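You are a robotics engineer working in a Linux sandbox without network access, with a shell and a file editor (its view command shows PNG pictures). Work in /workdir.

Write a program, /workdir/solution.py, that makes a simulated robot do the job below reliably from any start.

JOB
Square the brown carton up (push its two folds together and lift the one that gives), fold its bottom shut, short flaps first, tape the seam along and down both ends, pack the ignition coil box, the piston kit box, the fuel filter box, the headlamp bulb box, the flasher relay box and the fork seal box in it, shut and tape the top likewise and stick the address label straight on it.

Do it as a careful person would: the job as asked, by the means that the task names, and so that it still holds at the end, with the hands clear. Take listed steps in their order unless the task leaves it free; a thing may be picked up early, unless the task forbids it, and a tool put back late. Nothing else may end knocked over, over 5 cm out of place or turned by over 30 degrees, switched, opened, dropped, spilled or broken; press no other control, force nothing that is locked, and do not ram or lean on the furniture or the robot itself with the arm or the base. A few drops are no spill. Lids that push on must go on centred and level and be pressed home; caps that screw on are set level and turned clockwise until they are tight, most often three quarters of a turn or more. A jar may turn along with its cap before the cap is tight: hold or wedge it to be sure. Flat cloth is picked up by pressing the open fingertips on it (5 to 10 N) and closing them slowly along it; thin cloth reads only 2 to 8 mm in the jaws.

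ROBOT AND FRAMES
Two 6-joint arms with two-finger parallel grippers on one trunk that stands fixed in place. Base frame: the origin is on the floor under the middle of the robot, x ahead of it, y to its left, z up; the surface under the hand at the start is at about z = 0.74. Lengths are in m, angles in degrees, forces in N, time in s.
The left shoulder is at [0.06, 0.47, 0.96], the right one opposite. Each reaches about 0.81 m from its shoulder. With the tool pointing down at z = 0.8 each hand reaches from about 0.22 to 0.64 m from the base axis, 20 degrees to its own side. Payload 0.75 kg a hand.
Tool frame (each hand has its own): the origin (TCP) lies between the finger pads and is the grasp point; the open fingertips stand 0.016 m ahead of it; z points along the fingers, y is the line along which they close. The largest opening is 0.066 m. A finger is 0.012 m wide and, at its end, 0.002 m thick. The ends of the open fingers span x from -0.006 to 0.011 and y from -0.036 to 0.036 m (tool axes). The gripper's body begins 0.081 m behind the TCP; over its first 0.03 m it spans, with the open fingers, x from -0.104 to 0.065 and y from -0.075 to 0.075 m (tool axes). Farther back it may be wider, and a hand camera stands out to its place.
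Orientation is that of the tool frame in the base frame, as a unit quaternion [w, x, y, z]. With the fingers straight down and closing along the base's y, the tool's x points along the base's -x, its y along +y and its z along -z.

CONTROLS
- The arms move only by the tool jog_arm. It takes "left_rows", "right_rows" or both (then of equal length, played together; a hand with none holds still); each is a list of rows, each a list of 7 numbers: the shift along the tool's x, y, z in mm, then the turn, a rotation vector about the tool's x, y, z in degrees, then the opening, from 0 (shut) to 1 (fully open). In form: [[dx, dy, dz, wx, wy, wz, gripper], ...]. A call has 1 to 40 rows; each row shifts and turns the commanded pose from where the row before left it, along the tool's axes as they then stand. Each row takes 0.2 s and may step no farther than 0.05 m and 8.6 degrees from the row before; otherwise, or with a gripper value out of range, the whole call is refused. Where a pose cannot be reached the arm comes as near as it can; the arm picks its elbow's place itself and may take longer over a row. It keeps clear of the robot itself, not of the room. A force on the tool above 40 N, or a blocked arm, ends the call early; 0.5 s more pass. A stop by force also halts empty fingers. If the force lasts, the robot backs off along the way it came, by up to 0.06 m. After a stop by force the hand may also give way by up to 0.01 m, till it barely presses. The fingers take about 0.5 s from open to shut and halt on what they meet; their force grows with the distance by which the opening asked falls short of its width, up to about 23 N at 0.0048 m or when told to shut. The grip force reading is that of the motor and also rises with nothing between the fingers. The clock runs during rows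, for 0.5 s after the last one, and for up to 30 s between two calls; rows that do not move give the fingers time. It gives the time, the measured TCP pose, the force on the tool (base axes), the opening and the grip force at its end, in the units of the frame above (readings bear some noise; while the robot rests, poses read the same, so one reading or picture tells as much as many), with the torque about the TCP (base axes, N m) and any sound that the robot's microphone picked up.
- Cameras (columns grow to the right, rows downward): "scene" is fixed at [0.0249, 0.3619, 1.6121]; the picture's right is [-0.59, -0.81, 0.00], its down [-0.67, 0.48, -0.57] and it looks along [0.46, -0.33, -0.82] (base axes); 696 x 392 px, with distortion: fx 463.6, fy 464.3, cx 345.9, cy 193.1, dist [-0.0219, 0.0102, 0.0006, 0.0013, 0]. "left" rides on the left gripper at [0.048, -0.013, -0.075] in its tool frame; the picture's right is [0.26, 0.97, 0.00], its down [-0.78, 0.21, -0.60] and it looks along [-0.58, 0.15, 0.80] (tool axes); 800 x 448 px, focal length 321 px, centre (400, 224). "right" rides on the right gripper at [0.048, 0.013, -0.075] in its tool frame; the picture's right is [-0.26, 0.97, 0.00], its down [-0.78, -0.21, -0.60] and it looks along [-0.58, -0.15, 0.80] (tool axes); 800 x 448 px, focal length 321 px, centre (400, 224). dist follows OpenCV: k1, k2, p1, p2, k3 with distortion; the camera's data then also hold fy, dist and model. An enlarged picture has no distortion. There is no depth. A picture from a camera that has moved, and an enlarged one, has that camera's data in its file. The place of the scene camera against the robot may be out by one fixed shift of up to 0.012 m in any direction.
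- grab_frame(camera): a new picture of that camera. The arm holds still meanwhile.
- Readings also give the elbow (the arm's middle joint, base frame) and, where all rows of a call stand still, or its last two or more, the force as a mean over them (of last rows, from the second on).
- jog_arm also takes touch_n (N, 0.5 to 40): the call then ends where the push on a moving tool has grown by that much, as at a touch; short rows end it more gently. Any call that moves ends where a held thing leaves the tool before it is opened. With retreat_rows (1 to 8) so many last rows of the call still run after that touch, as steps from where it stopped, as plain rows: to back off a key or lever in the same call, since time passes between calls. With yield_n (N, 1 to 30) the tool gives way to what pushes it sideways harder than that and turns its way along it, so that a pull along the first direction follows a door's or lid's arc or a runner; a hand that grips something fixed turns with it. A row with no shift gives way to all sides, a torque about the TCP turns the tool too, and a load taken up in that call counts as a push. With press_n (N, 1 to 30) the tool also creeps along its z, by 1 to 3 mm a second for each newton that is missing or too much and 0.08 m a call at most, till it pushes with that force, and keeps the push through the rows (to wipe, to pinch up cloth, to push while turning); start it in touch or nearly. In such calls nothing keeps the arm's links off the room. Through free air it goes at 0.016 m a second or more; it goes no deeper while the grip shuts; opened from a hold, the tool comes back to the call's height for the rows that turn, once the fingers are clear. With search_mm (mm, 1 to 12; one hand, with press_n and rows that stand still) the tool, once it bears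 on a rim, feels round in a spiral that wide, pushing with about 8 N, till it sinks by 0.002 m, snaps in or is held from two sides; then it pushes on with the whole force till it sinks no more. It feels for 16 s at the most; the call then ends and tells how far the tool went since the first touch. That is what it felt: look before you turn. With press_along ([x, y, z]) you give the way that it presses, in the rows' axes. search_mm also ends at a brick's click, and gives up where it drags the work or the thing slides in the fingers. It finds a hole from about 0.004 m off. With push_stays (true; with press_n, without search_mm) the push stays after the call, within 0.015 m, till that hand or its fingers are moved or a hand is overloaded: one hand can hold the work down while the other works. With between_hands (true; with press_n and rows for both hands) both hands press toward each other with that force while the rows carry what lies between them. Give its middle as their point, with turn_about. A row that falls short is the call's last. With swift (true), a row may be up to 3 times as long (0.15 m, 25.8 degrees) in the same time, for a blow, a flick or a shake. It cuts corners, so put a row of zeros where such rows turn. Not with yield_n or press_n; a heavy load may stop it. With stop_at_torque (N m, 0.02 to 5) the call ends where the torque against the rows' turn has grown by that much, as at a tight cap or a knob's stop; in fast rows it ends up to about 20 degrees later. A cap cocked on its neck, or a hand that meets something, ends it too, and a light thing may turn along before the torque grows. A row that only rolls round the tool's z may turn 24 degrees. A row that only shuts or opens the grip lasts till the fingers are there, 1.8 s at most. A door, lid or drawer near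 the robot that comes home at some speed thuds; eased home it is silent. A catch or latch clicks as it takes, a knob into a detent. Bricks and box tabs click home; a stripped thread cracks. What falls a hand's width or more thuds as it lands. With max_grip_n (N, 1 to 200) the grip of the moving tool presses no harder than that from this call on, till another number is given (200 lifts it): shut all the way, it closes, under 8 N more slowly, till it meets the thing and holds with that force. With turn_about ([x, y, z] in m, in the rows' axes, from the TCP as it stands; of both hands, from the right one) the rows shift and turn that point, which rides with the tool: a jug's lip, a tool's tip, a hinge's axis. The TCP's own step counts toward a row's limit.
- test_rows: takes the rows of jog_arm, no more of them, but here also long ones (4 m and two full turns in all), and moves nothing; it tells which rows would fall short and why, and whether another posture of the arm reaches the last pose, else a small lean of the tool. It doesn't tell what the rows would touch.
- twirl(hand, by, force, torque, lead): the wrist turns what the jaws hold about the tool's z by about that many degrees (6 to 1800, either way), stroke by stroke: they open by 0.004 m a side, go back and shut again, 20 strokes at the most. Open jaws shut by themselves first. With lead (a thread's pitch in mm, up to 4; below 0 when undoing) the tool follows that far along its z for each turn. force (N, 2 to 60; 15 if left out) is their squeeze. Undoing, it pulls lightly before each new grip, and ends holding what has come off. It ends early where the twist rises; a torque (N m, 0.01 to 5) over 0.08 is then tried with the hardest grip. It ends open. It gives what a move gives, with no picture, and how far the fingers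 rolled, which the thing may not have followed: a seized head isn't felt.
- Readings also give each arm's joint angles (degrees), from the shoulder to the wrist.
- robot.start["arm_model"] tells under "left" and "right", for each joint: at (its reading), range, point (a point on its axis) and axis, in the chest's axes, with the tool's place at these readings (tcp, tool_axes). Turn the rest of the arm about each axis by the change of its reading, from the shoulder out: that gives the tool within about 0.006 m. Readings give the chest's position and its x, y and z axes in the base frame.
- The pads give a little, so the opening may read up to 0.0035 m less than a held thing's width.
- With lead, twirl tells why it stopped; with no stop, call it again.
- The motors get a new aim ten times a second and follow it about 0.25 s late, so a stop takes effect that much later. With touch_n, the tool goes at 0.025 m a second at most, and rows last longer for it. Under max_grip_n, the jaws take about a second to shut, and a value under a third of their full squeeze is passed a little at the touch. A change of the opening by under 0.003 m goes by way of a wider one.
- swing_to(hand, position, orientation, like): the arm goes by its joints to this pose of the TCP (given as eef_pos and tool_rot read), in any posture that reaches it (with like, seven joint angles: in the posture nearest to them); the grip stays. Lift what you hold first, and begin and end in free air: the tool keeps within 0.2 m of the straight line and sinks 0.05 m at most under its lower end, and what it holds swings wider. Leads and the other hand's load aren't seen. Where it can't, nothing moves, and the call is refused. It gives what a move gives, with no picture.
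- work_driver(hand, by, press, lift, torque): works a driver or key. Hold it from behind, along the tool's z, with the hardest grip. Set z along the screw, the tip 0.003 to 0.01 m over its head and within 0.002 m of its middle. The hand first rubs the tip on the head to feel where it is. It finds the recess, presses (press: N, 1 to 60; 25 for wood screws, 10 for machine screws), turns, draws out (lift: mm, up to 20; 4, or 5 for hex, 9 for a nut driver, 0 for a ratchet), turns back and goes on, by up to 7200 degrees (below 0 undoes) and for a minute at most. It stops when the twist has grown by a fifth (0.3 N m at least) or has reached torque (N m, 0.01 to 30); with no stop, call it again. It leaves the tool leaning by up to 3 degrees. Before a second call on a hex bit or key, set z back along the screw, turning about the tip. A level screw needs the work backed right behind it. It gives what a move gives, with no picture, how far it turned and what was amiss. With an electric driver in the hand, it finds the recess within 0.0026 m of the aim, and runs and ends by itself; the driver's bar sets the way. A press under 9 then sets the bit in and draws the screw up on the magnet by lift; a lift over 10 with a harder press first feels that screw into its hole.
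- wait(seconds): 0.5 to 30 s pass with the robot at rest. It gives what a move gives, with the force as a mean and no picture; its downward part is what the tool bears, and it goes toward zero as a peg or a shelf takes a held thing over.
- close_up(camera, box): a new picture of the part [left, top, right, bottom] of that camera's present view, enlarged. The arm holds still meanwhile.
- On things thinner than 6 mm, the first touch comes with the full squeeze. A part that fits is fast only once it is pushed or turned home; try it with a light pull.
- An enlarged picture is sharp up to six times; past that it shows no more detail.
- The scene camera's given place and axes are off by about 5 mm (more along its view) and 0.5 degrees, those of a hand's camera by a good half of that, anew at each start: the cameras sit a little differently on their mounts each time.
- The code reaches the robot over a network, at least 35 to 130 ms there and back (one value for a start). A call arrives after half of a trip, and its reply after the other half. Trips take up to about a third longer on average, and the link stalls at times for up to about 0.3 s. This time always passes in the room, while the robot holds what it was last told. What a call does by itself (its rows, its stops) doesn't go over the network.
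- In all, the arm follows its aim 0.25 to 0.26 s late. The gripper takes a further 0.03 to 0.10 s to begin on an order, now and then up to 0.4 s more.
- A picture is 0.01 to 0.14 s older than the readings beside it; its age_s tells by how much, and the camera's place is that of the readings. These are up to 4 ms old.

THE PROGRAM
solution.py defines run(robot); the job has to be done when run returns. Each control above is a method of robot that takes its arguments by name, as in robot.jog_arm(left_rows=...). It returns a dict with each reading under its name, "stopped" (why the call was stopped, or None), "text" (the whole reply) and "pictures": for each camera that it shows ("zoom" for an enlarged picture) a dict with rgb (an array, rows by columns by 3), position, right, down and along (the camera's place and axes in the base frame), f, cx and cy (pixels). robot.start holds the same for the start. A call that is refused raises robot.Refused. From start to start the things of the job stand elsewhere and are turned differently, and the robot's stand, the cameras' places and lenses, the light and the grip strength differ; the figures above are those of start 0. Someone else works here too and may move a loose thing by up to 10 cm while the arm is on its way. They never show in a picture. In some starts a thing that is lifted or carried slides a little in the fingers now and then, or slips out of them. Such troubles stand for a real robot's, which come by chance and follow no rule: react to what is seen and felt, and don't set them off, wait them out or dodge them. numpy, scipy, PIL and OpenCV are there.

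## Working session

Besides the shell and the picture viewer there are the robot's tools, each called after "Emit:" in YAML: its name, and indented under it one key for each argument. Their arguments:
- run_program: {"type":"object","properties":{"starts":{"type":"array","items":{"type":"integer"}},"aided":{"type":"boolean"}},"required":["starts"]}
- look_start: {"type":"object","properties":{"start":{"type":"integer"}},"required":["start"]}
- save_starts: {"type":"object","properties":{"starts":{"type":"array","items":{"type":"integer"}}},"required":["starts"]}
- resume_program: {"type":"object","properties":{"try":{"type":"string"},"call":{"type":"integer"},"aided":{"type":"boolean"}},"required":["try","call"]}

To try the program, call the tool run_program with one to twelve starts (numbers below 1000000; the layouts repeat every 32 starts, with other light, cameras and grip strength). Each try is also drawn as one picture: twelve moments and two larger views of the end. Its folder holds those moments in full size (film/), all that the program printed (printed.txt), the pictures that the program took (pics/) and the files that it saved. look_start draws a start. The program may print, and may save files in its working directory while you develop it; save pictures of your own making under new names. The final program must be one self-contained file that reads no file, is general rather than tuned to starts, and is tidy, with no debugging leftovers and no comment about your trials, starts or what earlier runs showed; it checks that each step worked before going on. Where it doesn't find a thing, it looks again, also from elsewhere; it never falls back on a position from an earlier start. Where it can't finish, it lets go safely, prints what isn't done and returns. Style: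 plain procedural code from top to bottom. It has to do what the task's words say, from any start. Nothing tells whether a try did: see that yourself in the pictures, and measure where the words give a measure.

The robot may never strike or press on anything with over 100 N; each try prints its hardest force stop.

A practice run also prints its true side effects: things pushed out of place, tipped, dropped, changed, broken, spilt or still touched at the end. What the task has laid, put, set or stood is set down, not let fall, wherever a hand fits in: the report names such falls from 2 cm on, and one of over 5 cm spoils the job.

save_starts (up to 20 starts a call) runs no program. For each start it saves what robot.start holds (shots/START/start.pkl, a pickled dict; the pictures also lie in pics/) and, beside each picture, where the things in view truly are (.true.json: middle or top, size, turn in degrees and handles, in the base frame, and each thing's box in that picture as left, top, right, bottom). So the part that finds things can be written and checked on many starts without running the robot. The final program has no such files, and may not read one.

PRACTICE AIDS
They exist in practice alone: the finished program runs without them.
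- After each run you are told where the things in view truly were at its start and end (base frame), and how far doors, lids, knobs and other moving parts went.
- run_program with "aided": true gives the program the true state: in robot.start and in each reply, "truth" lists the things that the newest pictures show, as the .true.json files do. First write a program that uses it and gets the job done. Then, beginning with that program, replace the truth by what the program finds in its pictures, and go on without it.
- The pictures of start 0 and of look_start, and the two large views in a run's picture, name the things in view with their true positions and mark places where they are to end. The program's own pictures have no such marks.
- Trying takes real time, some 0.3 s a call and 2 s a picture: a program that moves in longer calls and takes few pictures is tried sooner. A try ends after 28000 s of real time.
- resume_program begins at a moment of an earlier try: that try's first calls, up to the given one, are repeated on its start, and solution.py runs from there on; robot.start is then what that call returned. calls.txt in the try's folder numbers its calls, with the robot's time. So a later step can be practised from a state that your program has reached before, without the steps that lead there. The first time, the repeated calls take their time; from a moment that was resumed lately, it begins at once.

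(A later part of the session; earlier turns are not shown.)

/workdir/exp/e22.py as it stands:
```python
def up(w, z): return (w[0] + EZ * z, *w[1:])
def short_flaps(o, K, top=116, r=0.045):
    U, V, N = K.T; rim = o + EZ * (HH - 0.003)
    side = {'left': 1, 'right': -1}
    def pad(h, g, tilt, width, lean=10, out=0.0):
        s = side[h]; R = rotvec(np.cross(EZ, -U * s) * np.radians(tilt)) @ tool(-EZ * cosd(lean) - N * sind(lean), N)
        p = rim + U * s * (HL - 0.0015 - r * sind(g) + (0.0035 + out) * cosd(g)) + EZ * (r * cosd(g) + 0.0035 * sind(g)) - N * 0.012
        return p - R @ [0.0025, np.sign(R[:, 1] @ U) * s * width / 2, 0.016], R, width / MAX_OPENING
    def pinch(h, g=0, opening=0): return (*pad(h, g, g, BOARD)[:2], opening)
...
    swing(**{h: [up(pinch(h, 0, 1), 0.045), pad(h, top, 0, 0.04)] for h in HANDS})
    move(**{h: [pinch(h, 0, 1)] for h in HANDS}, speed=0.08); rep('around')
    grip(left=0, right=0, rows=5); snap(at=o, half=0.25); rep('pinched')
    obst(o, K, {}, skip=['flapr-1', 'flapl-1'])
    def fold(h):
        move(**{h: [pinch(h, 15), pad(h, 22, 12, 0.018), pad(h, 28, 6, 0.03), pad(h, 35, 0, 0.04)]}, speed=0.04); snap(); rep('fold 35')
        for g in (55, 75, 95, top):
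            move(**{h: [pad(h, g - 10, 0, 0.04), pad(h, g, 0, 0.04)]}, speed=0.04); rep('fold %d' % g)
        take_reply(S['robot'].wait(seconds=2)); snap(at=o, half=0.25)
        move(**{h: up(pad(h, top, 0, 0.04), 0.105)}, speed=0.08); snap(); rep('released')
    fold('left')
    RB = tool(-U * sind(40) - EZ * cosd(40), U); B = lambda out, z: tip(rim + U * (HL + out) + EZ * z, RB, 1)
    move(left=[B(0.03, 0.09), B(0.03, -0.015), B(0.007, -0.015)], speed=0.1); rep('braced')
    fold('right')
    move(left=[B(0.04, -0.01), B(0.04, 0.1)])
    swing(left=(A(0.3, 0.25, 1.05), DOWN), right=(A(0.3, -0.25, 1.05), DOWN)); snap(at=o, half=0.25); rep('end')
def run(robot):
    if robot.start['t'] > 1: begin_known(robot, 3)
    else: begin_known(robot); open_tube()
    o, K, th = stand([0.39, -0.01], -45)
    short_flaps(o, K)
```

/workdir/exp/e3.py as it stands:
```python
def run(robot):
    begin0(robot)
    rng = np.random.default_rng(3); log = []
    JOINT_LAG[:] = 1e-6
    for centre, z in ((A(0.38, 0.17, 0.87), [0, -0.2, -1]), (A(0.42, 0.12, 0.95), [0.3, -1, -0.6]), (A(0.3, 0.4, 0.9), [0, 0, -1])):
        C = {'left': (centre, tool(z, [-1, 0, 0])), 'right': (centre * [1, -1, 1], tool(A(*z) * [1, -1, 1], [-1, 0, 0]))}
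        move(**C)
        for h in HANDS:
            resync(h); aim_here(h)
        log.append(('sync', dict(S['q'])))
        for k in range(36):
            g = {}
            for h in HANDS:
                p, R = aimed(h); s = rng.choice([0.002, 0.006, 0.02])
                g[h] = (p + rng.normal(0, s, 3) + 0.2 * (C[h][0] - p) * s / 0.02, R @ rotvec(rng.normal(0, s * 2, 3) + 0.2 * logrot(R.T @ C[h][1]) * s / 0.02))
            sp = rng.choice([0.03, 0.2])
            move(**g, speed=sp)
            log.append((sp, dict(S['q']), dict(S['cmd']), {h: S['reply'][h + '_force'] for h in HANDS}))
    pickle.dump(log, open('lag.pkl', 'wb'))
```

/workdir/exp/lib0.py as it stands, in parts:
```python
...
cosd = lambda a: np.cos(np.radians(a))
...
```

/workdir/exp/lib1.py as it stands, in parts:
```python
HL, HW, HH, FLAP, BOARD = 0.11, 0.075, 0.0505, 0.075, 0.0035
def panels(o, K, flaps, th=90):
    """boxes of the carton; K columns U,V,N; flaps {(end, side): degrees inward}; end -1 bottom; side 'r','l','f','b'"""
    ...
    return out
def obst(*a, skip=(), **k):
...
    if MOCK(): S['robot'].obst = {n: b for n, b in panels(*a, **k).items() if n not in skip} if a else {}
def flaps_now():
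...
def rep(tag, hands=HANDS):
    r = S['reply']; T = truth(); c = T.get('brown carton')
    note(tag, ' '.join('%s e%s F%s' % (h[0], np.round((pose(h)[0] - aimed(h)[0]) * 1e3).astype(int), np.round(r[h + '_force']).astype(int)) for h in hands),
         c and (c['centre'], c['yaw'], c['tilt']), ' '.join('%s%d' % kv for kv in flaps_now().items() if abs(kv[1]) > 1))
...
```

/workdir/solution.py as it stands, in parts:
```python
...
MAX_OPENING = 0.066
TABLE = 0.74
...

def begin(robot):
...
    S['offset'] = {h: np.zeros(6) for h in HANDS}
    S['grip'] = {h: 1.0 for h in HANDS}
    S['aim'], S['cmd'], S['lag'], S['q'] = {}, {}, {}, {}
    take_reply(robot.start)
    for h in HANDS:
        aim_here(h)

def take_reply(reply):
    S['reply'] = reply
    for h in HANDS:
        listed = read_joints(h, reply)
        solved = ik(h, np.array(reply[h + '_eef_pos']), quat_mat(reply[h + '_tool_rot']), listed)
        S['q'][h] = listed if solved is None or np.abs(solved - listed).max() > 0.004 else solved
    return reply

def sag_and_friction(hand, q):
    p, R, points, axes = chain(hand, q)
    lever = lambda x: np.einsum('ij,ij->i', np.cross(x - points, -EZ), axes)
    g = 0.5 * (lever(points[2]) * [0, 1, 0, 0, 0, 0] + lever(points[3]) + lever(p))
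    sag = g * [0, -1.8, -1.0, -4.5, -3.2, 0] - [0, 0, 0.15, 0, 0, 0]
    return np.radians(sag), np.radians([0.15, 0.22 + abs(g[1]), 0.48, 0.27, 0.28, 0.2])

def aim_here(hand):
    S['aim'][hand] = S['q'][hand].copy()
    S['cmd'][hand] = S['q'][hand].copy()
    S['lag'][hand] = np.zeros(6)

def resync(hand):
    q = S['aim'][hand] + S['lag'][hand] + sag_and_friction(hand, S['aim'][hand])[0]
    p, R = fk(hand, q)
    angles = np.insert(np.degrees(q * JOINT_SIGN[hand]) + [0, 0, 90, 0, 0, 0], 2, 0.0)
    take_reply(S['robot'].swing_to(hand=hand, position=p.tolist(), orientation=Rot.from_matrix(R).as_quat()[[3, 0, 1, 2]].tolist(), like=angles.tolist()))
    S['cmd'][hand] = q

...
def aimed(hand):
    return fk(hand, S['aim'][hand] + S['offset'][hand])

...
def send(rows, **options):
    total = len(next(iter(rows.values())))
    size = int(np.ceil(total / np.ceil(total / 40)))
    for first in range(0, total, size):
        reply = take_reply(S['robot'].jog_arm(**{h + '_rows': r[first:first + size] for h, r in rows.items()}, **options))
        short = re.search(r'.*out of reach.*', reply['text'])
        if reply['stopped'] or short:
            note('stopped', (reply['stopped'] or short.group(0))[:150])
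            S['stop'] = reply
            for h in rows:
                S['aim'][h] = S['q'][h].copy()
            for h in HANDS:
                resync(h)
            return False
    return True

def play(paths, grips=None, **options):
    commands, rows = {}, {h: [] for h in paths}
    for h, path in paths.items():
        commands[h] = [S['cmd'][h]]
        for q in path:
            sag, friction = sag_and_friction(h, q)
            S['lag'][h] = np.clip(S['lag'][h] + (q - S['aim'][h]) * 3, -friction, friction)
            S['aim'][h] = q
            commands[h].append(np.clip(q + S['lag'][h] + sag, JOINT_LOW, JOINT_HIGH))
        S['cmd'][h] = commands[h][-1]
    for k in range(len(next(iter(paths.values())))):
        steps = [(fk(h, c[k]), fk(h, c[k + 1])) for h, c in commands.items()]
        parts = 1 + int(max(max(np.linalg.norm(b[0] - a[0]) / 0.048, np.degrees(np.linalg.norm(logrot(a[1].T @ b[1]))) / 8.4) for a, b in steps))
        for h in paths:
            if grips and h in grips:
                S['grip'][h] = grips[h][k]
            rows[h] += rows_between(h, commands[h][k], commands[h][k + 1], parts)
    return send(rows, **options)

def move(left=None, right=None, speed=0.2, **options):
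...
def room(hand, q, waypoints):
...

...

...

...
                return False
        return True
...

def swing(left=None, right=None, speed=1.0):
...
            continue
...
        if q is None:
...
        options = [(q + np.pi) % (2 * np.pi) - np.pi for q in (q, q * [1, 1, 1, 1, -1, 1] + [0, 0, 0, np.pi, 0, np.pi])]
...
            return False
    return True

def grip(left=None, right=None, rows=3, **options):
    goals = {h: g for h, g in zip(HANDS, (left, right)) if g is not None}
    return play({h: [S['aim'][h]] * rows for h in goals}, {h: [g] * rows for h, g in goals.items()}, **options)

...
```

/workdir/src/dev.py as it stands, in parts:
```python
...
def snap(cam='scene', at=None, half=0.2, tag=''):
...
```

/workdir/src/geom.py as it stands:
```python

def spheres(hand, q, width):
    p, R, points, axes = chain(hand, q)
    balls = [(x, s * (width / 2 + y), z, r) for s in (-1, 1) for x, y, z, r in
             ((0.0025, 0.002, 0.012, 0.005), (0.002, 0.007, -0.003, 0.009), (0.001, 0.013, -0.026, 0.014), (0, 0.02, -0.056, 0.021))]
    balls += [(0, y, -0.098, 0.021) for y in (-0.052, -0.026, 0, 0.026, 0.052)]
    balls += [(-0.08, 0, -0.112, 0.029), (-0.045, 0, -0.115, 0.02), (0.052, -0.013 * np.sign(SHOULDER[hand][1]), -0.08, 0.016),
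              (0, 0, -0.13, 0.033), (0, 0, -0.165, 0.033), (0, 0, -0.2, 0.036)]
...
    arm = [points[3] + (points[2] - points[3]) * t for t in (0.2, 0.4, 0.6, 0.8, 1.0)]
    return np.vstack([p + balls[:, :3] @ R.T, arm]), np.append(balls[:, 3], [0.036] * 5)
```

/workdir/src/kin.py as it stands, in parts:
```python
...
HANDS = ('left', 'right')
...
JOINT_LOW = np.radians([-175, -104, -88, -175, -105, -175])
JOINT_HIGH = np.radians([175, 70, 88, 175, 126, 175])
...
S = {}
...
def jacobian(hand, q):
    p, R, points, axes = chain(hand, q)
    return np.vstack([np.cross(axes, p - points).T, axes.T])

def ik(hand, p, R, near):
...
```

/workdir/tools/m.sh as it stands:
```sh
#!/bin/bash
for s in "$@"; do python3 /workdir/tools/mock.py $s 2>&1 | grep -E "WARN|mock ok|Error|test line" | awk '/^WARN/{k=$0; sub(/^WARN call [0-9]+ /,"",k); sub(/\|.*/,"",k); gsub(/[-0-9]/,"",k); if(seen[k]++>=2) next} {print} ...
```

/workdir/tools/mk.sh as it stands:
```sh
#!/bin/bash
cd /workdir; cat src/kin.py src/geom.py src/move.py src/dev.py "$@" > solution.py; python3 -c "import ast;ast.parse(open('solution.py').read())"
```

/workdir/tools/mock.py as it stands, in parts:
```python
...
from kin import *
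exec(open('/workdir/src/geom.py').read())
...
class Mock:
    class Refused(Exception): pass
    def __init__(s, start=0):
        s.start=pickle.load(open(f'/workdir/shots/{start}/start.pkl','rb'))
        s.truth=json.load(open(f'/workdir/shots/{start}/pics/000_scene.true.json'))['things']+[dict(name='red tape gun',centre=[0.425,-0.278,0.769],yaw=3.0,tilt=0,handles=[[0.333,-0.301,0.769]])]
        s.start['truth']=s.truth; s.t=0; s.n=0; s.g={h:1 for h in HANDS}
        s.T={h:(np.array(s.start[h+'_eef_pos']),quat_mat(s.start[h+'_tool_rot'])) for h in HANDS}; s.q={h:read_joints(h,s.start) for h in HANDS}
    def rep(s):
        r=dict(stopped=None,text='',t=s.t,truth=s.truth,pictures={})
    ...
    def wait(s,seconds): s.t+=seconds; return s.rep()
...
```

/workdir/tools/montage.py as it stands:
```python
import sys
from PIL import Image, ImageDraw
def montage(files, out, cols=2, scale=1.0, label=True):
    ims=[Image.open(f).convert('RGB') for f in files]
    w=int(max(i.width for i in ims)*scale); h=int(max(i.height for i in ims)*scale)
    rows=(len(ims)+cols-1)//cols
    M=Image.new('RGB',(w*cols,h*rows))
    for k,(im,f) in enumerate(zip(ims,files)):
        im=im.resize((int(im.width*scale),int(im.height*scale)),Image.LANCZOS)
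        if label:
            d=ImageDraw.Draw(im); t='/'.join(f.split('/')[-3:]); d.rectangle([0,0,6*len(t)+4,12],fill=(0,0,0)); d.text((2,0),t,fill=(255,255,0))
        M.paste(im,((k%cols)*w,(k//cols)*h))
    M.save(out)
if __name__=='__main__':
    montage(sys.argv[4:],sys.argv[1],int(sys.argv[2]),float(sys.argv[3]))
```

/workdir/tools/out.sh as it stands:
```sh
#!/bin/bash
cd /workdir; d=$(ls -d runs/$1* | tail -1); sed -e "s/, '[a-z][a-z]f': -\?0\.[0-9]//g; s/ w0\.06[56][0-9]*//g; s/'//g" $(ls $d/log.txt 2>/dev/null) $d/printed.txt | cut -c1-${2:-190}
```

View /workdir/view/a.png

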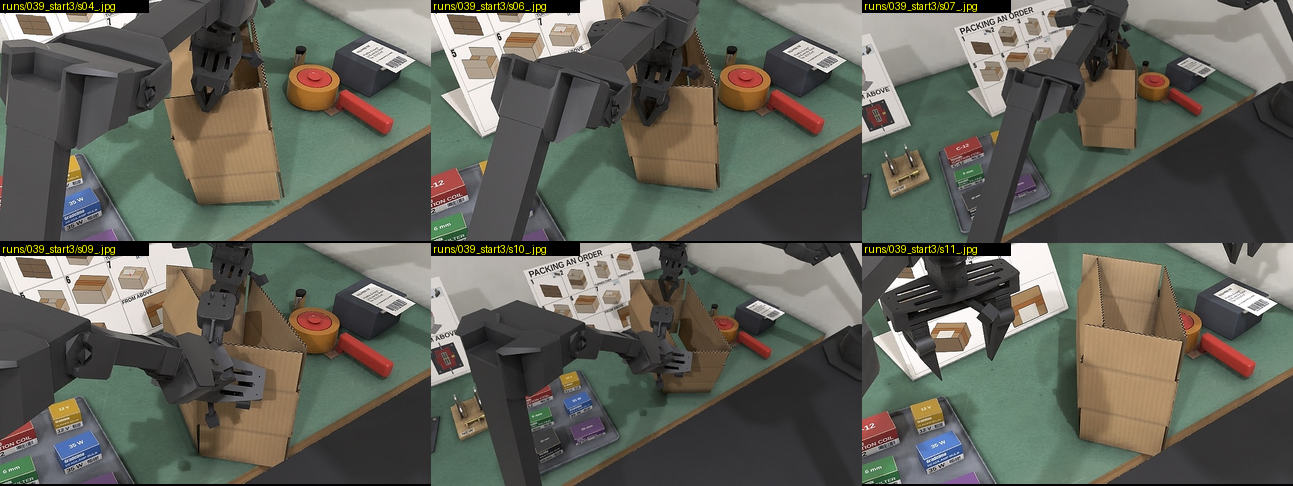

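```bash
cd /workdir; python3 - <<'E'
s=open('src/move.py').read()
i=s.index("def swing("); j=s.index("def grip(")
s=s[:i]+'''def gaps(hand, q, other):
    centres, radii = spheres(hand, q, S['grip'][hand] * MAX_OPENING)
    found = [(centres[:, 2] - radii).min() - CLUTTER_TOP, (centres[:, 1] - radii).min() - SIDE_WALL,
             np.maximum(BACK_CARD - centres[:, 0] - radii, centres[:, 2] - radii - CARD_TOP).min(),
             (np.linalg.norm(centres[:, None] - other[0], axis=2) - radii[:, None] - other[1]).min() - 0.02]
    for middle, axes, half in S['solids']:
        beyond = np.abs((centres - middle) @ axes) - half
        found.append((np.linalg.norm(np.maximum(beyond, 0), axis=1) + np.minimum(beyond.max(axis=1), 0) - radii).min())
    return np.array(found)

def joint_steps(corners, step):
    return [a + (b - a) * t for a, b in zip(corners, corners[1:]) for t in np.linspace(0, 1, 2 + int(np.abs(b - a).max() / step))[1:]]

def route(hand, start, goal):
    name = HANDS[hand == 'left']
    other = spheres(name, S['aim'][name] + S['offset'][name], S['grip'][name] * MAX_OPENING)
    ends = [(q, gaps(hand, q, other) - 0.003) for q in (start, goal)]
    reach = np.array([0.5, 0.5, 0.4, 0.15, 0.2, 0.08])
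    def free(corners):
        steps = joint_steps(corners, 0.06)
        for q in steps[len(steps) // 2::4] + steps:
            need = np.minimum.reduce([np.minimum(0.02, gap + 0.12 * np.linalg.norm((q - end) * reach)) for end, gap in ends])
            if (gaps(hand, q, other) < need).any():
                return False
        return True
    if free([start, goal]):
        return [start, goal]
    dice = np.random.default_rng(0)
    for spread in (0.15, 0.25, 0.4, 0.6, 0.8):
        for shares in ([0.5], [0.2, 0.8]):
            options = [[start] + [np.clip(start + (goal - start) * t + dice.normal(0, spread, 6) - [0, spread, 0, 0, 0, 0], JOINT_LOW + 0.1, JOINT_HIGH - 0.1)
                                  for t in shares] + [goal] for _ in range(120)]
            for corners in sorted(options, key=lambda c: np.linalg.norm(np.diff(c, axis=0) * reach, axis=1).sum()):
                if free(corners):
                    return corners
    raise ValueError('no free way for the %s hand' % hand)

def swing(left=None, right=None, speed=1.0):
    for hand, goal in zip(HANDS, (left, right)):
        if goal is None:
            continue
        waypoints = goal if isinstance(goal, list) else [goal]
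        start = S['aim'][hand] + S['offset'][hand]
        q = ik(hand, *waypoints[0][:2], start)
        if q is None:
            raise ValueError('%s hand cannot reach %s' % (hand, np.round(waypoints[0][0], 3)))
        options = [(q + np.pi) % (2 * np.pi) - np.pi for q in (q, q * [1, 1, 1, 1, -1, 1] + [0, 0, 0, np.pi, 0, np.pi])]
        end = max(options, key=lambda q: min(room(hand, q, waypoints), 10) * 5 - np.degrees(np.abs(q - start).max()) * 0.1)
        path = [q - S['offset'][hand] for q in joint_steps(route(hand, start, end), 0.09 * speed)]
        opening = waypoints[0][2] if len(waypoints[0]) > 2 else S['grip'][hand]
        if not play({hand: path}, {hand: [S['grip'][hand]] * (len(path) - 1) + [opening]}):
            return False
    return True

'''+s[j:]
s=s.replace("TABLE = 0.74\n","TABLE = 0.74\nCLUTTER_TOP, SIDE_WALL, BACK_CARD, CARD_TOP = 0.81, -0.55, 0.64, 1.05\n").replace("    S['robot'] = robot\n","    S['robot'], S['solids'], S['load'] = robot, [], {h: np.zeros((0, 4)) for h in HANDS}\n")
open('src/move.py','w').write(s)
s=open('src/geom.py').read()
s=s.replace("balls = np.array(balls)","balls = np.vstack([balls, S['load'][hand]])")
open('src/geom.py','w').write(s)
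s=open('tools/mock.py').read()
s=s.replace("class Mock:","S['load']={h:np.zeros((0,4)) for h in HANDS}\nclass Mock:")
open('tools/mock.py','w').write(s)
s=open('exp/lib1.py').read()
s=s.replace("def obst(*a, skip=(), **k):\n","def obst(*a, skip=(), **k):\n    S['solids'] = list(panels(*a, **k).values()) if a else []\n")
open('exp/lib1.py','w').write(s)
s=open('exp/e22.py').read()
s=s.replace("    obst(o, K, {}, skip=['flapr-1', 'flapl-1'])\n","    obst(o - U * cosd(73) * HW, K, {}, th=73, skip=['flapr-1', 'flapl-1'])\n").replace("    move(right=up(aimed('right'), 0.0))\n","").replace("    def fold(h):","    obst(o, K, {}, skip=['flapr-1', 'flapl-1'])\n    def fold(h):").replace("fold('right'); obst()","fold('right')")
s=s.replace("[up(pinch(h), 0.045), pad","[up(pinch(h, 0, 1), 0.045), pad").replace("move(**{h: [up(pinch(h, 0, 1), 0.045), pinch(h, 0, 1)]","move(**{h: [pinch(h, 0, 1)]")
open('exp/e22.py','w').write(s)
E
tools/mk.sh exp/lib0.py exp/lib1.py exp/e22.py; time tools/m.sh 1 | grep -v table
```

```text
WARN call 6 {'left q5': -6} | open_tube swing(left=H(u0, -0.135, 0.06)[:2], right=F(0.268, 0.1))
WARN call 32 {'hands': -14, 'left q5': -6} | short_flaps swing(**{h: [up(pinch(h, 0, 1), 0.045), pad(h, top, 0, 0.04)] for h in
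WARN call 33 {'hands': -7} | short_flaps swing(**{h: [up(pinch(h, 0, 1), 0.045), pad(h, top, 0, 0.04)] for h in
mock ok, t=129
real	0m1.093s
user	0m1.127s
sys	0m0.068s
```

```bash
cd /workdir; sed -i 's/^    swing(\*\*{h: \[up(pinch(h, 0, 1), 0.045), pad(h, top, 0, 0.04)\] for h in HANDS})/    for h in HANDS[::-1]: swing(**{h: [up(pinch(h, 0, 1), 0.045), pad(h, top, 0, 0.04)]})/' exp/e22.py; tools/mk.sh exp/lib0.py exp/lib1.py exp/e22.py; tools/m.sh 1 | grep -v table
```

```text
WARN call 6 {'left q5': -6} | open_tube swing(left=H(u0, -0.135, 0.06)[:2], right=F(0.268, 0.1))
WARN call 33 {'left q5': -6} | short_flaps for h in HANDS[::-1]: swing(**{h: [up(pinch(h, 0, 1), 0.045), pad(h, t
mock ok, t=127
```

Emit:
resume_program:
  try: "037_start3"
  call: 26
  aided: true

```text
start 3: the program ran to its end; ended at 127 s after 44 calls; force stops 0; side effects: none; picture: runs/040_start3/film.png
truly, at the start (base frame, m): brown carton middle [0.426, 0.034, 0.742], turned -91.0 degrees; ignition coil box middle [0.537, 0.35, 0.764], turned -94.0 degrees; brown carton inside top [0.382, 0.035, 0.818], turned -91.0 degrees; piston kit box middle [0.353, 0.382, 0.765], turned -92.0 degrees; fuel filter box middle [0.444, 0.37, 0.762], turned -99.0 degrees; headlamp bulb box middle [0.433, 0.26, 0.763], turned -93.0 degrees; flasher relay box middle [0.526, 0.241, 0.763], turned -100.0 degrees; fork seal box middle [0.342, 0.276, 0.756], turned -98.0 degrees; address label middle [0.415, -0.481, 0.815], turned -84.0 degrees; brown carton back bottom flap middle [0.334, -0.113, 0.751], turned to 0.0 degrees (shut 90.0, open 0.0); brown carton right bottom flap middle [0.337, -0.149, 0.744], turned to -0.0 degrees (shut 90.0, open 0.0); brown carton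 front bottom flap middle [0.338, 0.036, 0.742], turned to 0.0 degrees (shut 90.0, open 0.0); brown carton left bottom flap middle [0.342, 0.071, 0.748], turned to 0.0 degrees (shut 90.0, open 0.0); brown carton back wall middle [0.423, -0.116, 0.751], turned to 178.0 degrees (shut 90.0, open 0.0); order tray middle [0.438, 0.315, 0.746], turned -96.0 degrees; new pad pin middle [0.537, 0.508, 0.766], turned 35.0 degrees
truly, at the end (base frame, m): brown carton middle [0.445, -0.001, 0.866], turned 121.0 degrees; ignition coil box middle [0.537, 0.35, 0.764], turned -94.0 degrees; brown carton inside top [0.379, -0.04, 0.911], turned 121.0 degrees; piston kit box middle [0.353, 0.382, 0.765], turned -92.0 degrees; fuel filter box middle [0.444, 0.37, 0.762], turned -99.0 degrees; headlamp bulb box middle [0.433, 0.26, 0.763], turned -93.0 degrees; flasher relay box middle [0.526, 0.241, 0.763], turned -100.0 degrees; fork seal box middle [0.342, 0.276, 0.756], turned -98.0 degrees; address label middle [0.415, -0.481, 0.815], turned -84.0 degrees; brown carton back bottom flap middle [0.309, -0.073, 0.955], turned to -0.6 degrees (shut 90.0, open 0.0); brown carton left bottom flap middle [0.434, -0.133, 0.951], turned to 0.8 degrees (shut 90.0, open 0.0); brown carton back wall middle [0.309, -0.073, 0.866], turned to 93.0 degrees (shut 90.0, open 0.0); brown carton right bottom flap middle [0.337, 0.028, 0.928], turned to 67.1 degrees (shut 90.0, open 0.0); brown carton left wall middle [0.435, -0.133, 0.866], turned to 87.0 degrees (shut 90.0, open 0.0); brown carton right wall middle [0.32, 0.059, 0.866], turned to 87.0 degrees (shut 90.0, open 0.0); brown carton front bottom flap middle [0.445, -0.001, 0.955], turned to 0.1 degrees (shut 90.0, open 0.0)
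truly, parts that move: brown carton back bottom flap turns from 90 (shut) to 0 (open) degrees: 0 at the start, -1.6 to 3.4 on the way, -0.6 at the end; brown carton right bottom flap turns from 90 (shut) to 0 (open) degrees: -0 at the start, -0 to 120.8 on the way, 67.1 at the end; brown carton front bottom flap turns from 90 (shut) to 0 (open) degrees: 0 at the start, 0 to 0.1 on the way, 0.1 at the end; brown carton left bottom flap turns from 90 (shut) to 0 (open) degrees: 0 at the start, -8.7 to 12.4 on the way, 0.8 at the end; brown carton back wall turns from 90 (shut) to 0 (open) degrees: 178 at the start, 89.6 to 178 on the way, 93 at the end; brown carton right wall turns from 90 (shut) to 0 (open) degrees: 73.8 at the start, 73.8 to 90.4 on the way, 87 at the end; brown carton right top flap turns from 90 (shut) to 0 (open) degrees: -0 at the start, -0 to -0 on the way, -0 at the end; brown carton left wall turns from 90 (shut) to 0 (open) degrees: 73.8 at the start, 73.8 to 90.4 on the way, 87 at the end
```

```bash
cd /workdir; tools/out.sh 040_start3 200 | tail -n +6; python3 tools/montage.py view/a.png 3 0.62 $(ls runs/040_start3/s*.jpg | sed -n '4p;6p;7p;9,11p')
```

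```text
76 stood l e[ 0 -1  1] F[0 0 0] r e[-3  2  1] F[-4 -6 -3] ([0.455, 0.03, 0.866], 134.0, 90) bw106 rw73
88 around l e[-1 -1 -1] F[2 1 2] r e[-1  0 -2] F[7 7 1] ([0.455, 0.03, 0.866], 134.0, 90) lw73 rw73 bw106
90 pinched l e[-2 -1 -2] F[-1  2  4] r e[ 1 -2 -1] F[4 5 0] ([0.445, 0.045, 0.867], 135.0, 90) lw90 rw90 bw89
94 fold 35 l e[-4  0  3] F[ 1 -4  4] r e[ 11 -13  -1] F[6 1 0] ([0.457, 0.032, 0.867], 135.0, 90) rb11 lw88 rw88 bw91
94 fold 55 l e[-4 -2  7] F[-6  8  5] r e[ 13 -16  -1] F[6 1 0] ([0.459, 0.029, 0.867], 135.0, 90) lb1 rb28 rw88 lw88 bw91
95 fold 75 l e[-2 -4  9] F[-4  4  7] r e[ 13 -16   0] F[ 6  1 -1] ([0.459, 0.029, 0.867], 135.0, 90) lb1 rb55 rw88 lw88 bw91
96 fold 95 l e[ 0 -5 12] F[ 1 -3 14] r e[ 13 -15   0] F[5 0 2] ([0.458, 0.029, 0.867], 135.0, 90) rb76 rw88 lw88 bw91
98 fold 116 l e[-1 -3  4] F[ 3 -7  6] r e[ 11 -13   2] F[5 2 0] ([0.456, 0.032, 0.868], 135.0, 90) rb120 rw89 lw89 bw91
102 released l e[-2  1  0] F[-4  6 -3] r e[ 0 -1  3] F[ 2  2 -1] ([0.441, 0.042, 0.869], 137.0, 90) lb-1 rb67 lw87 rw87 bw92
108 braced l e[ 0  0 -1] F[-2  4  0] r e[ 0 -2  4] F[3 1 0] ([0.441, 0.041, 0.869], 137.0, 90) lb-1 rw87 rb67 lw87
111 fold 35 l e[ 0  0 -1] F[-3  4  2] r e[ 16 -16  -4] F[6 0 0] ([0.44, 0.041, 0.867], 138.0, 90) lb8 rw87 rb67 lw87
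112 fold 55 l e[ 0  0 -1] F[-4  4  1] r e[ 24 -23   4] F[ 7 -1  5] ([0.44, 0.041, 0.866], 138.0, 90) lb11 rw87 rb67 lw87
113 fold 75 l e[0 0 0] F[-3  4  0] r e[ 32 -28   6] F[ 8 -3  9] ([0.44, 0.042, 0.866], 138.0, 90) lb12 rw87 rb67 lw87
114 fold 95 l e[-1  0 -1] F[-5  5  1] r e[ 37 -31   9] F[ 8 -7  8] ([0.44, 0.042, 0.866], 138.0, 90) lb4 rw87 rb67 lw87
115 fold 116 l e[-2  0 -1] F[-5  4  1] r e[ 34 -31   7] F[ 7 -4  8] ([0.44, 0.042, 0.866], 138.0, 90) lb1 rw87 rb67 lw87
120 released l e[-2  0 -2] F[-4  3 -1] r e[ 16 -14   1] F[-4 -9 -1] ([0.443, 0.04, 0.919], 138.0, 90) lb-8 rb67 rw87 lw87
127 end l e[1 1 1] F[-2  2 -2] r e[0 0 0] F[3 2 1] ([0.445, -0.001, 0.866], 121.0, 90) bw93 rb67 lw87 rw87
```

View /workdir/view/a.png

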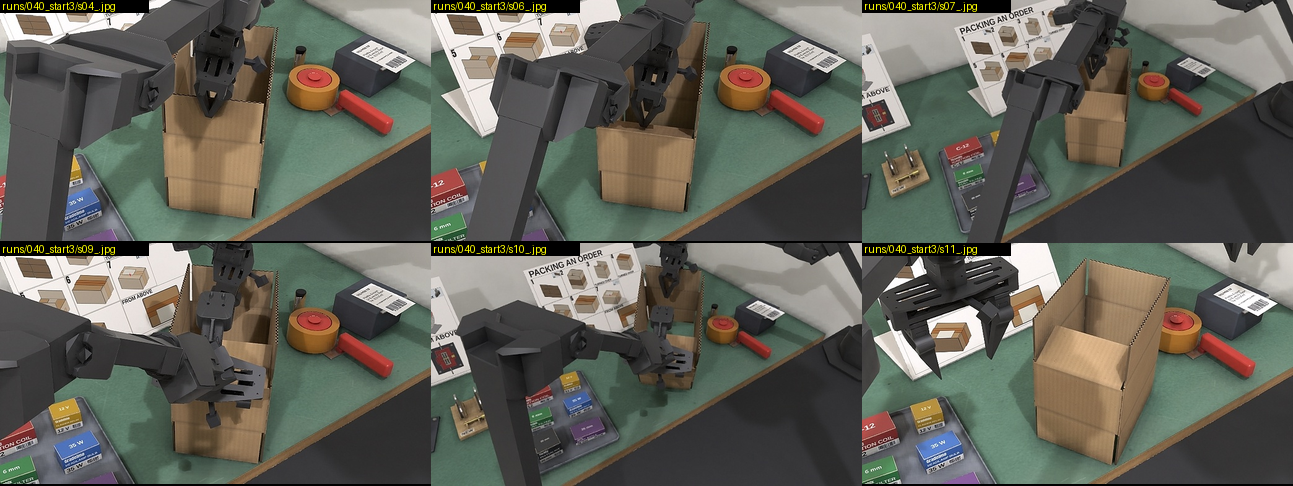

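```bash
cd /workdir; python3 - <<'E'
s=open('src/move.py').read()
s=s.replace("S['aim'], S['cmd'], S['lag'], S['q'] = {}, {}, {}, {}","S['aim'], S['cmd'], S['lag'], S['q'], S['bias'] = {}, {}, {}, {}, {}")
s=s.replace("    S['lag'][hand] = np.zeros(6)\n","    S['lag'][hand], S['bias'][hand] = np.zeros(6), np.zeros(6)\n")
s=s.replace("q = S['aim'][hand] + S['lag'][hand] + sag_and_friction","q = S['aim'][hand] + S['lag'][hand] + S['bias'][hand] + sag_and_friction")
s=s.replace("                S['aim'][h] = S['q'][h].copy()\n","                aim_here(h)\n")
s=s.replace("def play(paths, grips=None, **options):","def play(paths, grips=None, bias=None, **options):")
s=s.replace("""        for q in path:
            sag""","""        first, last = S['bias'][h], (bias or {}).get(h, np.zeros(6))
        for k, q in enumerate(path):
            S['bias'][h] = first + (last - first) * min(1, (k + 1) / min(len(path), 6))
            sag""")
s=s.replace("np.clip(q + S['lag'][h] + sag, JOINT_LOW","np.clip(q + S['lag'][h] + S['bias'][h] + sag, JOINT_LOW")
s=s.replace("        short = re.search","        if 'rec' in S and first + size >= total: S['rec'] += [(h, S['cmd'][h], S['q'][h], reply[h + '_force'], reply[h + '_wrist_torque']) for h in HANDS]\n        short = re.search")
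s+='''
def force_through(left=None, right=None, speed=0.04, most=0.05):
    goals = {h: g if isinstance(g, list) else [g] for h, g in zip(HANDS, (left, right)) if g is not None}
    for k in range(max(len(g) for g in goals.values())):
        bias = {}
        for h in goals:
            b = S['bias'][h] + 0.8 * (S['aim'][h] - S['q'][h])
            bias[h] = b * min(1, most / max(1e-6, np.linalg.norm(jacobian(h, S['aim'][h])[:3] @ b)))
        if not move(**{h: g[min(k, len(g) - 1)] for h, g in goals.items()}, speed=speed, bias=bias):
            return False
    return True
'''
open('src/move.py','w').write(s)
s=open('exp/e22.py').read()
i=s.index("    def fold(h):"); j=s.index("    fold('left')")
s=s[:i]+'''    def fold(h, holder):
        hold = {holder: aimed(holder)} if holder else {}
        force_through(**{h: [pinch(h, 8), pinch(h, 15), pad(h, 19, 12, 0.018), pad(h, 24, 6, 0.03), pad(h, 30, 0, 0.04)]}, **hold); snap(); rep('fold 30')
        for g in (55, 80, 105, top):
            force_through(**{h: [pad(h, g - 12, 0, 0.04), pad(h, g, 0, 0.04)]}, **hold); rep('fold %d' % g)
        take_reply(S['robot'].wait(seconds=5)); snap(at=o, half=0.25)
        move(**{h: up(pad(h, 100, 0, 0.04), 0.085)}, **hold, speed=0.08); snap(); rep('released')
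'''+s[j:]
s=s.replace("fold('left')","fold('left', 'right')").replace("fold('right')","fold('right', None)").replace("top=116, r=0.045","top=125, r=0.05")
s=s.replace("    o, K, th = stand","    S['rec'] = []\n    o, K, th = stand")+"    pickle.dump(S['rec'], open('rec.pkl', 'wb'))\n"
open('exp/e22.py','w').write(s)
E
tools/mk.sh exp/lib0.py exp/lib1.py exp/e22.py; tools/m.sh 1 | grep -v table
```

```text
WARN call 6 {'left q5': -6} | open_tube swing(left=H(u0, -0.135, 0.06)[:2], right=F(0.268, 0.1))
WARN call 33 {'left q5': -6} | short_flaps for h in HANDS[::-1]: swing(**{h: [up(pinch(h, 0, 1), 0.045), pad(h, t
WARN call 49 {'hands': -4} | fold move(**{h: up(pad(h, 100, 0, 0.04), 0.085)}, **hold, speed=0.08); snap
mock ok, t=145
```

Emit:
resume_program:
  try: "037_start3"
  call: 26
  aided: true

```text
start 3: the program ran to its end; ended at 145 s after 60 calls; force stops 0; side effects: none; picture: runs/041_start3/film.png
truly, at the start (base frame, m): brown carton middle [0.426, 0.034, 0.742], turned -91.0 degrees; ignition coil box middle [0.537, 0.35, 0.764], turned -94.0 degrees; brown carton inside top [0.382, 0.035, 0.818], turned -91.0 degrees; piston kit box middle [0.353, 0.382, 0.765], turned -92.0 degrees; fuel filter box middle [0.444, 0.37, 0.762], turned -99.0 degrees; headlamp bulb box middle [0.433, 0.26, 0.763], turned -93.0 degrees; flasher relay box middle [0.526, 0.241, 0.763], turned -100.0 degrees; fork seal box middle [0.342, 0.276, 0.756], turned -98.0 degrees; address label middle [0.415, -0.481, 0.815], turned -84.0 degrees; brown carton back bottom flap middle [0.334, -0.113, 0.751], turned to 0.0 degrees (shut 90.0, open 0.0); brown carton right bottom flap middle [0.337, -0.149, 0.744], turned to -0.0 degrees (shut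 90.0, open 0.0); brown carton front bottom flap middle [0.338, 0.036, 0.742], turned to 0.0 degrees (shut 90.0, open 0.0); brown carton left bottom flap middle [0.342, 0.071, 0.748], turned to 0.0 degrees (shut 90.0, open 0.0); brown carton back wall middle [0.423, -0.116, 0.751], turned to 178.0 degrees (shut 90.0, open 0.0); order tray middle [0.438, 0.315, 0.746], turned -96.0 degrees; new pad pin middle [0.537, 0.508, 0.766], turned 35.0 degrees
truly, at the end (base frame, m): brown carton middle [0.458, 0.026, 0.866], turned 136.0 degrees; ignition coil box middle [0.537, 0.35, 0.764], turned -94.0 degrees; brown carton inside top [0.405, -0.029, 0.911], turned 136.0 degrees; piston kit box middle [0.353, 0.382, 0.765], turned -92.0 degrees; fuel filter box middle [0.444, 0.37, 0.762], turned -99.0 degrees; headlamp bulb box middle [0.433, 0.26, 0.763], turned -93.0 degrees; flasher relay box middle [0.526, 0.241, 0.763], turned -100.0 degrees; fork seal box middle [0.342, 0.276, 0.756], turned -98.0 degrees; address label middle [0.415, -0.481, 0.815], turned -84.0 degrees; brown carton back bottom flap middle [0.346, -0.08, 0.955], turned to -0.2 degrees (shut 90.0, open 0.0); brown carton back wall middle [0.346, -0.08, 0.866], turned to 92.7 degrees (shut 90.0, open 0.0); brown carton right bottom flap middle [0.346, 0.024, 0.926], turned to 70.1 degrees (shut 90.0, open 0.0); brown carton left bottom flap middle [0.459, -0.079, 0.928], turned to 67.1 degrees (shut 90.0, open 0.0); brown carton right wall middle [0.321, 0.05, 0.866], turned to 87.3 degrees (shut 90.0, open 0.0); brown carton front bottom flap middle [0.458, 0.026, 0.955], turned to -0.3 degrees (shut 90.0, open 0.0); brown carton left wall middle [0.483, -0.104, 0.866], turned to 87.3 degrees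 (shut 90.0, open 0.0)
truly, parts that move: brown carton back bottom flap turns from 90 (shut) to 0 (open) degrees: 0 at the start, -1.6 to 3.2 on the way, -0.2 at the end; brown carton right bottom flap turns from 90 (shut) to 0 (open) degrees: -0 at the start, -0 to 120.1 on the way, 70.1 at the end; brown carton front bottom flap turns from 90 (shut) to 0 (open) degrees: 0 at the start, -0.4 to 0.1 on the way, -0.3 at the end; brown carton left bottom flap turns from 90 (shut) to 0 (open) degrees: 0 at the start, -2 to 114.7 on the way, 67.1 at the end; brown carton back wall turns from 90 (shut) to 0 (open) degrees: 178 at the start, 89.1 to 178 on the way, 92.7 at the end; brown carton right wall turns from 90 (shut) to 0 (open) degrees: 73.8 at the start, 73.8 to 90.9 on the way, 87.3 at the end; brown carton right top flap turns from 90 (shut) to 0 (open) degrees: -0 at the start, -0 to -0 on the way, -0 at the end; brown carton left wall turns from 90 (shut) to 0 (open) degrees: 73.8 at the start, 73.8 to 90.9 on the way, 87.3 at the end
```

```bash
cd /workdir; tools/out.sh 041_start3 200 | tail -n +8; cat > tools/kp.py <<'E'
import sys; sys.path.insert(0,'/workdir/src')
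from kin import *
exec(open('/workdir/src/move.py').read())
rec=pickle.load(open(sys.argv[1],'rb'))
X=np.array([c-q-sag_and_friction(h,q)[0] for h,c,q,F,T in rec]); Y=np.array([-jacobian(h,q).T@np.r_[F,T] for h,c,q,F,T in rec])
for j in range(6):
    k,b=np.polyfit(X[:,j],Y[:,j],1); print(j,'kp %.1f'%k,'off %.2f'%b,'res %.3f'%np.std(Y[:,j]-k*X[:,j]-b),'range %.2f'%np.ptp(Y[:,j]))
E
python3 tools/kp.py runs/041_start3/rec.pkl
```

```text
91 pinched l e[ 0  0 -3] F[0 1 4] r e[ 2 -2 -1] F[5 6 0] ([0.445, 0.044, 0.867], 135.0, 90) rw90 lw90 bw89
97 fold 30 l e[-2  0 -1] F[ 0 -3  1] r e[ 6 -7 -1] F[ 8  0 -2] ([0.451, 0.037, 0.867], 135.0, 90) lb2 rb20 lw89 rw89 bw90
99 fold 55 l e[ 2 -1  1] F[-5  7 -1] r e[-2  2  3] F[ 2 -5 -2] ([0.441, 0.047, 0.869], 135.0, 90) rb60 lw90 rw90 bw89
101 fold 80 l e[4 0 0] F[-5  6  2] r e[-8  8  5] F[5 1 1] ([0.435, 0.054, 0.87], 135.0, 90) rb84 lw90 rw90 bw89
103 fold 105 l e[3 3 1] F[ 1 -2  4] r e[-9  8  2] F[-5 -3 -2] ([0.433, 0.055, 0.868], 135.0, 90) lb-1 rb101 rw90 bw89 lw90
104 fold 125 l e[-2 -1  0] F[ 6 -9  1] r e[-5  6  2] F[-2  2  0] ([0.435, 0.051, 0.868], 136.0, 90) lb-2 rb119 rw89 bw90 lw89
112 released l e[ 0  1 -1] F[-4  6 -2] r e[ 2 -4 -1] F[6 6 2] ([0.441, 0.039, 0.867], 137.0, 90) rb73 lw87 rw87 bw92
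117 braced l e[ 0  2 -1] F[0 2 1] r e[ 1 -4  0] F[5 5 0] ([0.441, 0.039, 0.867], 137.0, 90) rw87 rb73 lw87
123 fold 30 l e[-2  0 -2] F[-6  5  1] r e[ 6 -8  5] F[10  2  2] ([0.44, 0.041, 0.872], 137.0, 90) lb18 rw87 rb70 lw87
125 fold 55 l e[-2  0 -2] F[-3  4  0] r e[-18  15   7] F[ 2 -1  3] ([0.439, 0.042, 0.866], 138.0, 90) rw87 rb70 lb62 lw87
127 fold 80 l e[ 0  2 -1] F[-1  2  1] r e[-6  6 -5] F[0 2 5] ([0.449, 0.034, 0.866], 137.0, 90) rw87 lb88 rb70 lw87 bw92
129 fold 105 l e[ 0  1 -1] F[0 1 0] r e[ 3 -3  0] F[0 2 4] ([0.458, 0.026, 0.866], 136.0, 90) lb101 rw87 rb70 lw87 bw92
130 fold 125 l e[ 0  1 -1] F[-1  1  0] r e[ 2 -1  2] F[0 1 4] ([0.458, 0.026, 0.866], 136.0, 90) lb113 rw87 rb70 lw87 bw92
138 released l e[ 0  0 -1] F[0 1 1] r e[-2  0  1] F[-5 -7 -2] ([0.458, 0.026, 0.866], 136.0, 90) rw87 rb70 lb67 bw92
145 end l e[ 0 -1  0] F[-1  2 -2] r e[0 1 1] F[3 2 1] ([0.458, 0.026, 0.866], 136.0, 90) bw92 rb70 lb67 rw87 lw87
0 kp 64.3 off 0.06 res 0.425 range 5.84
1 kp 31.2 off 0.11 res 1.017 range 5.39
2 kp 48.5 off 0.16 res 1.197 range 5.36
3 kp 37.8 off 0.14 res 0.265 range 2.52
4 kp -1.9 off -0.12 res 0.921 range 4.31
5 kp 2.7 off -0.00 res 0.038 range 0.21
```

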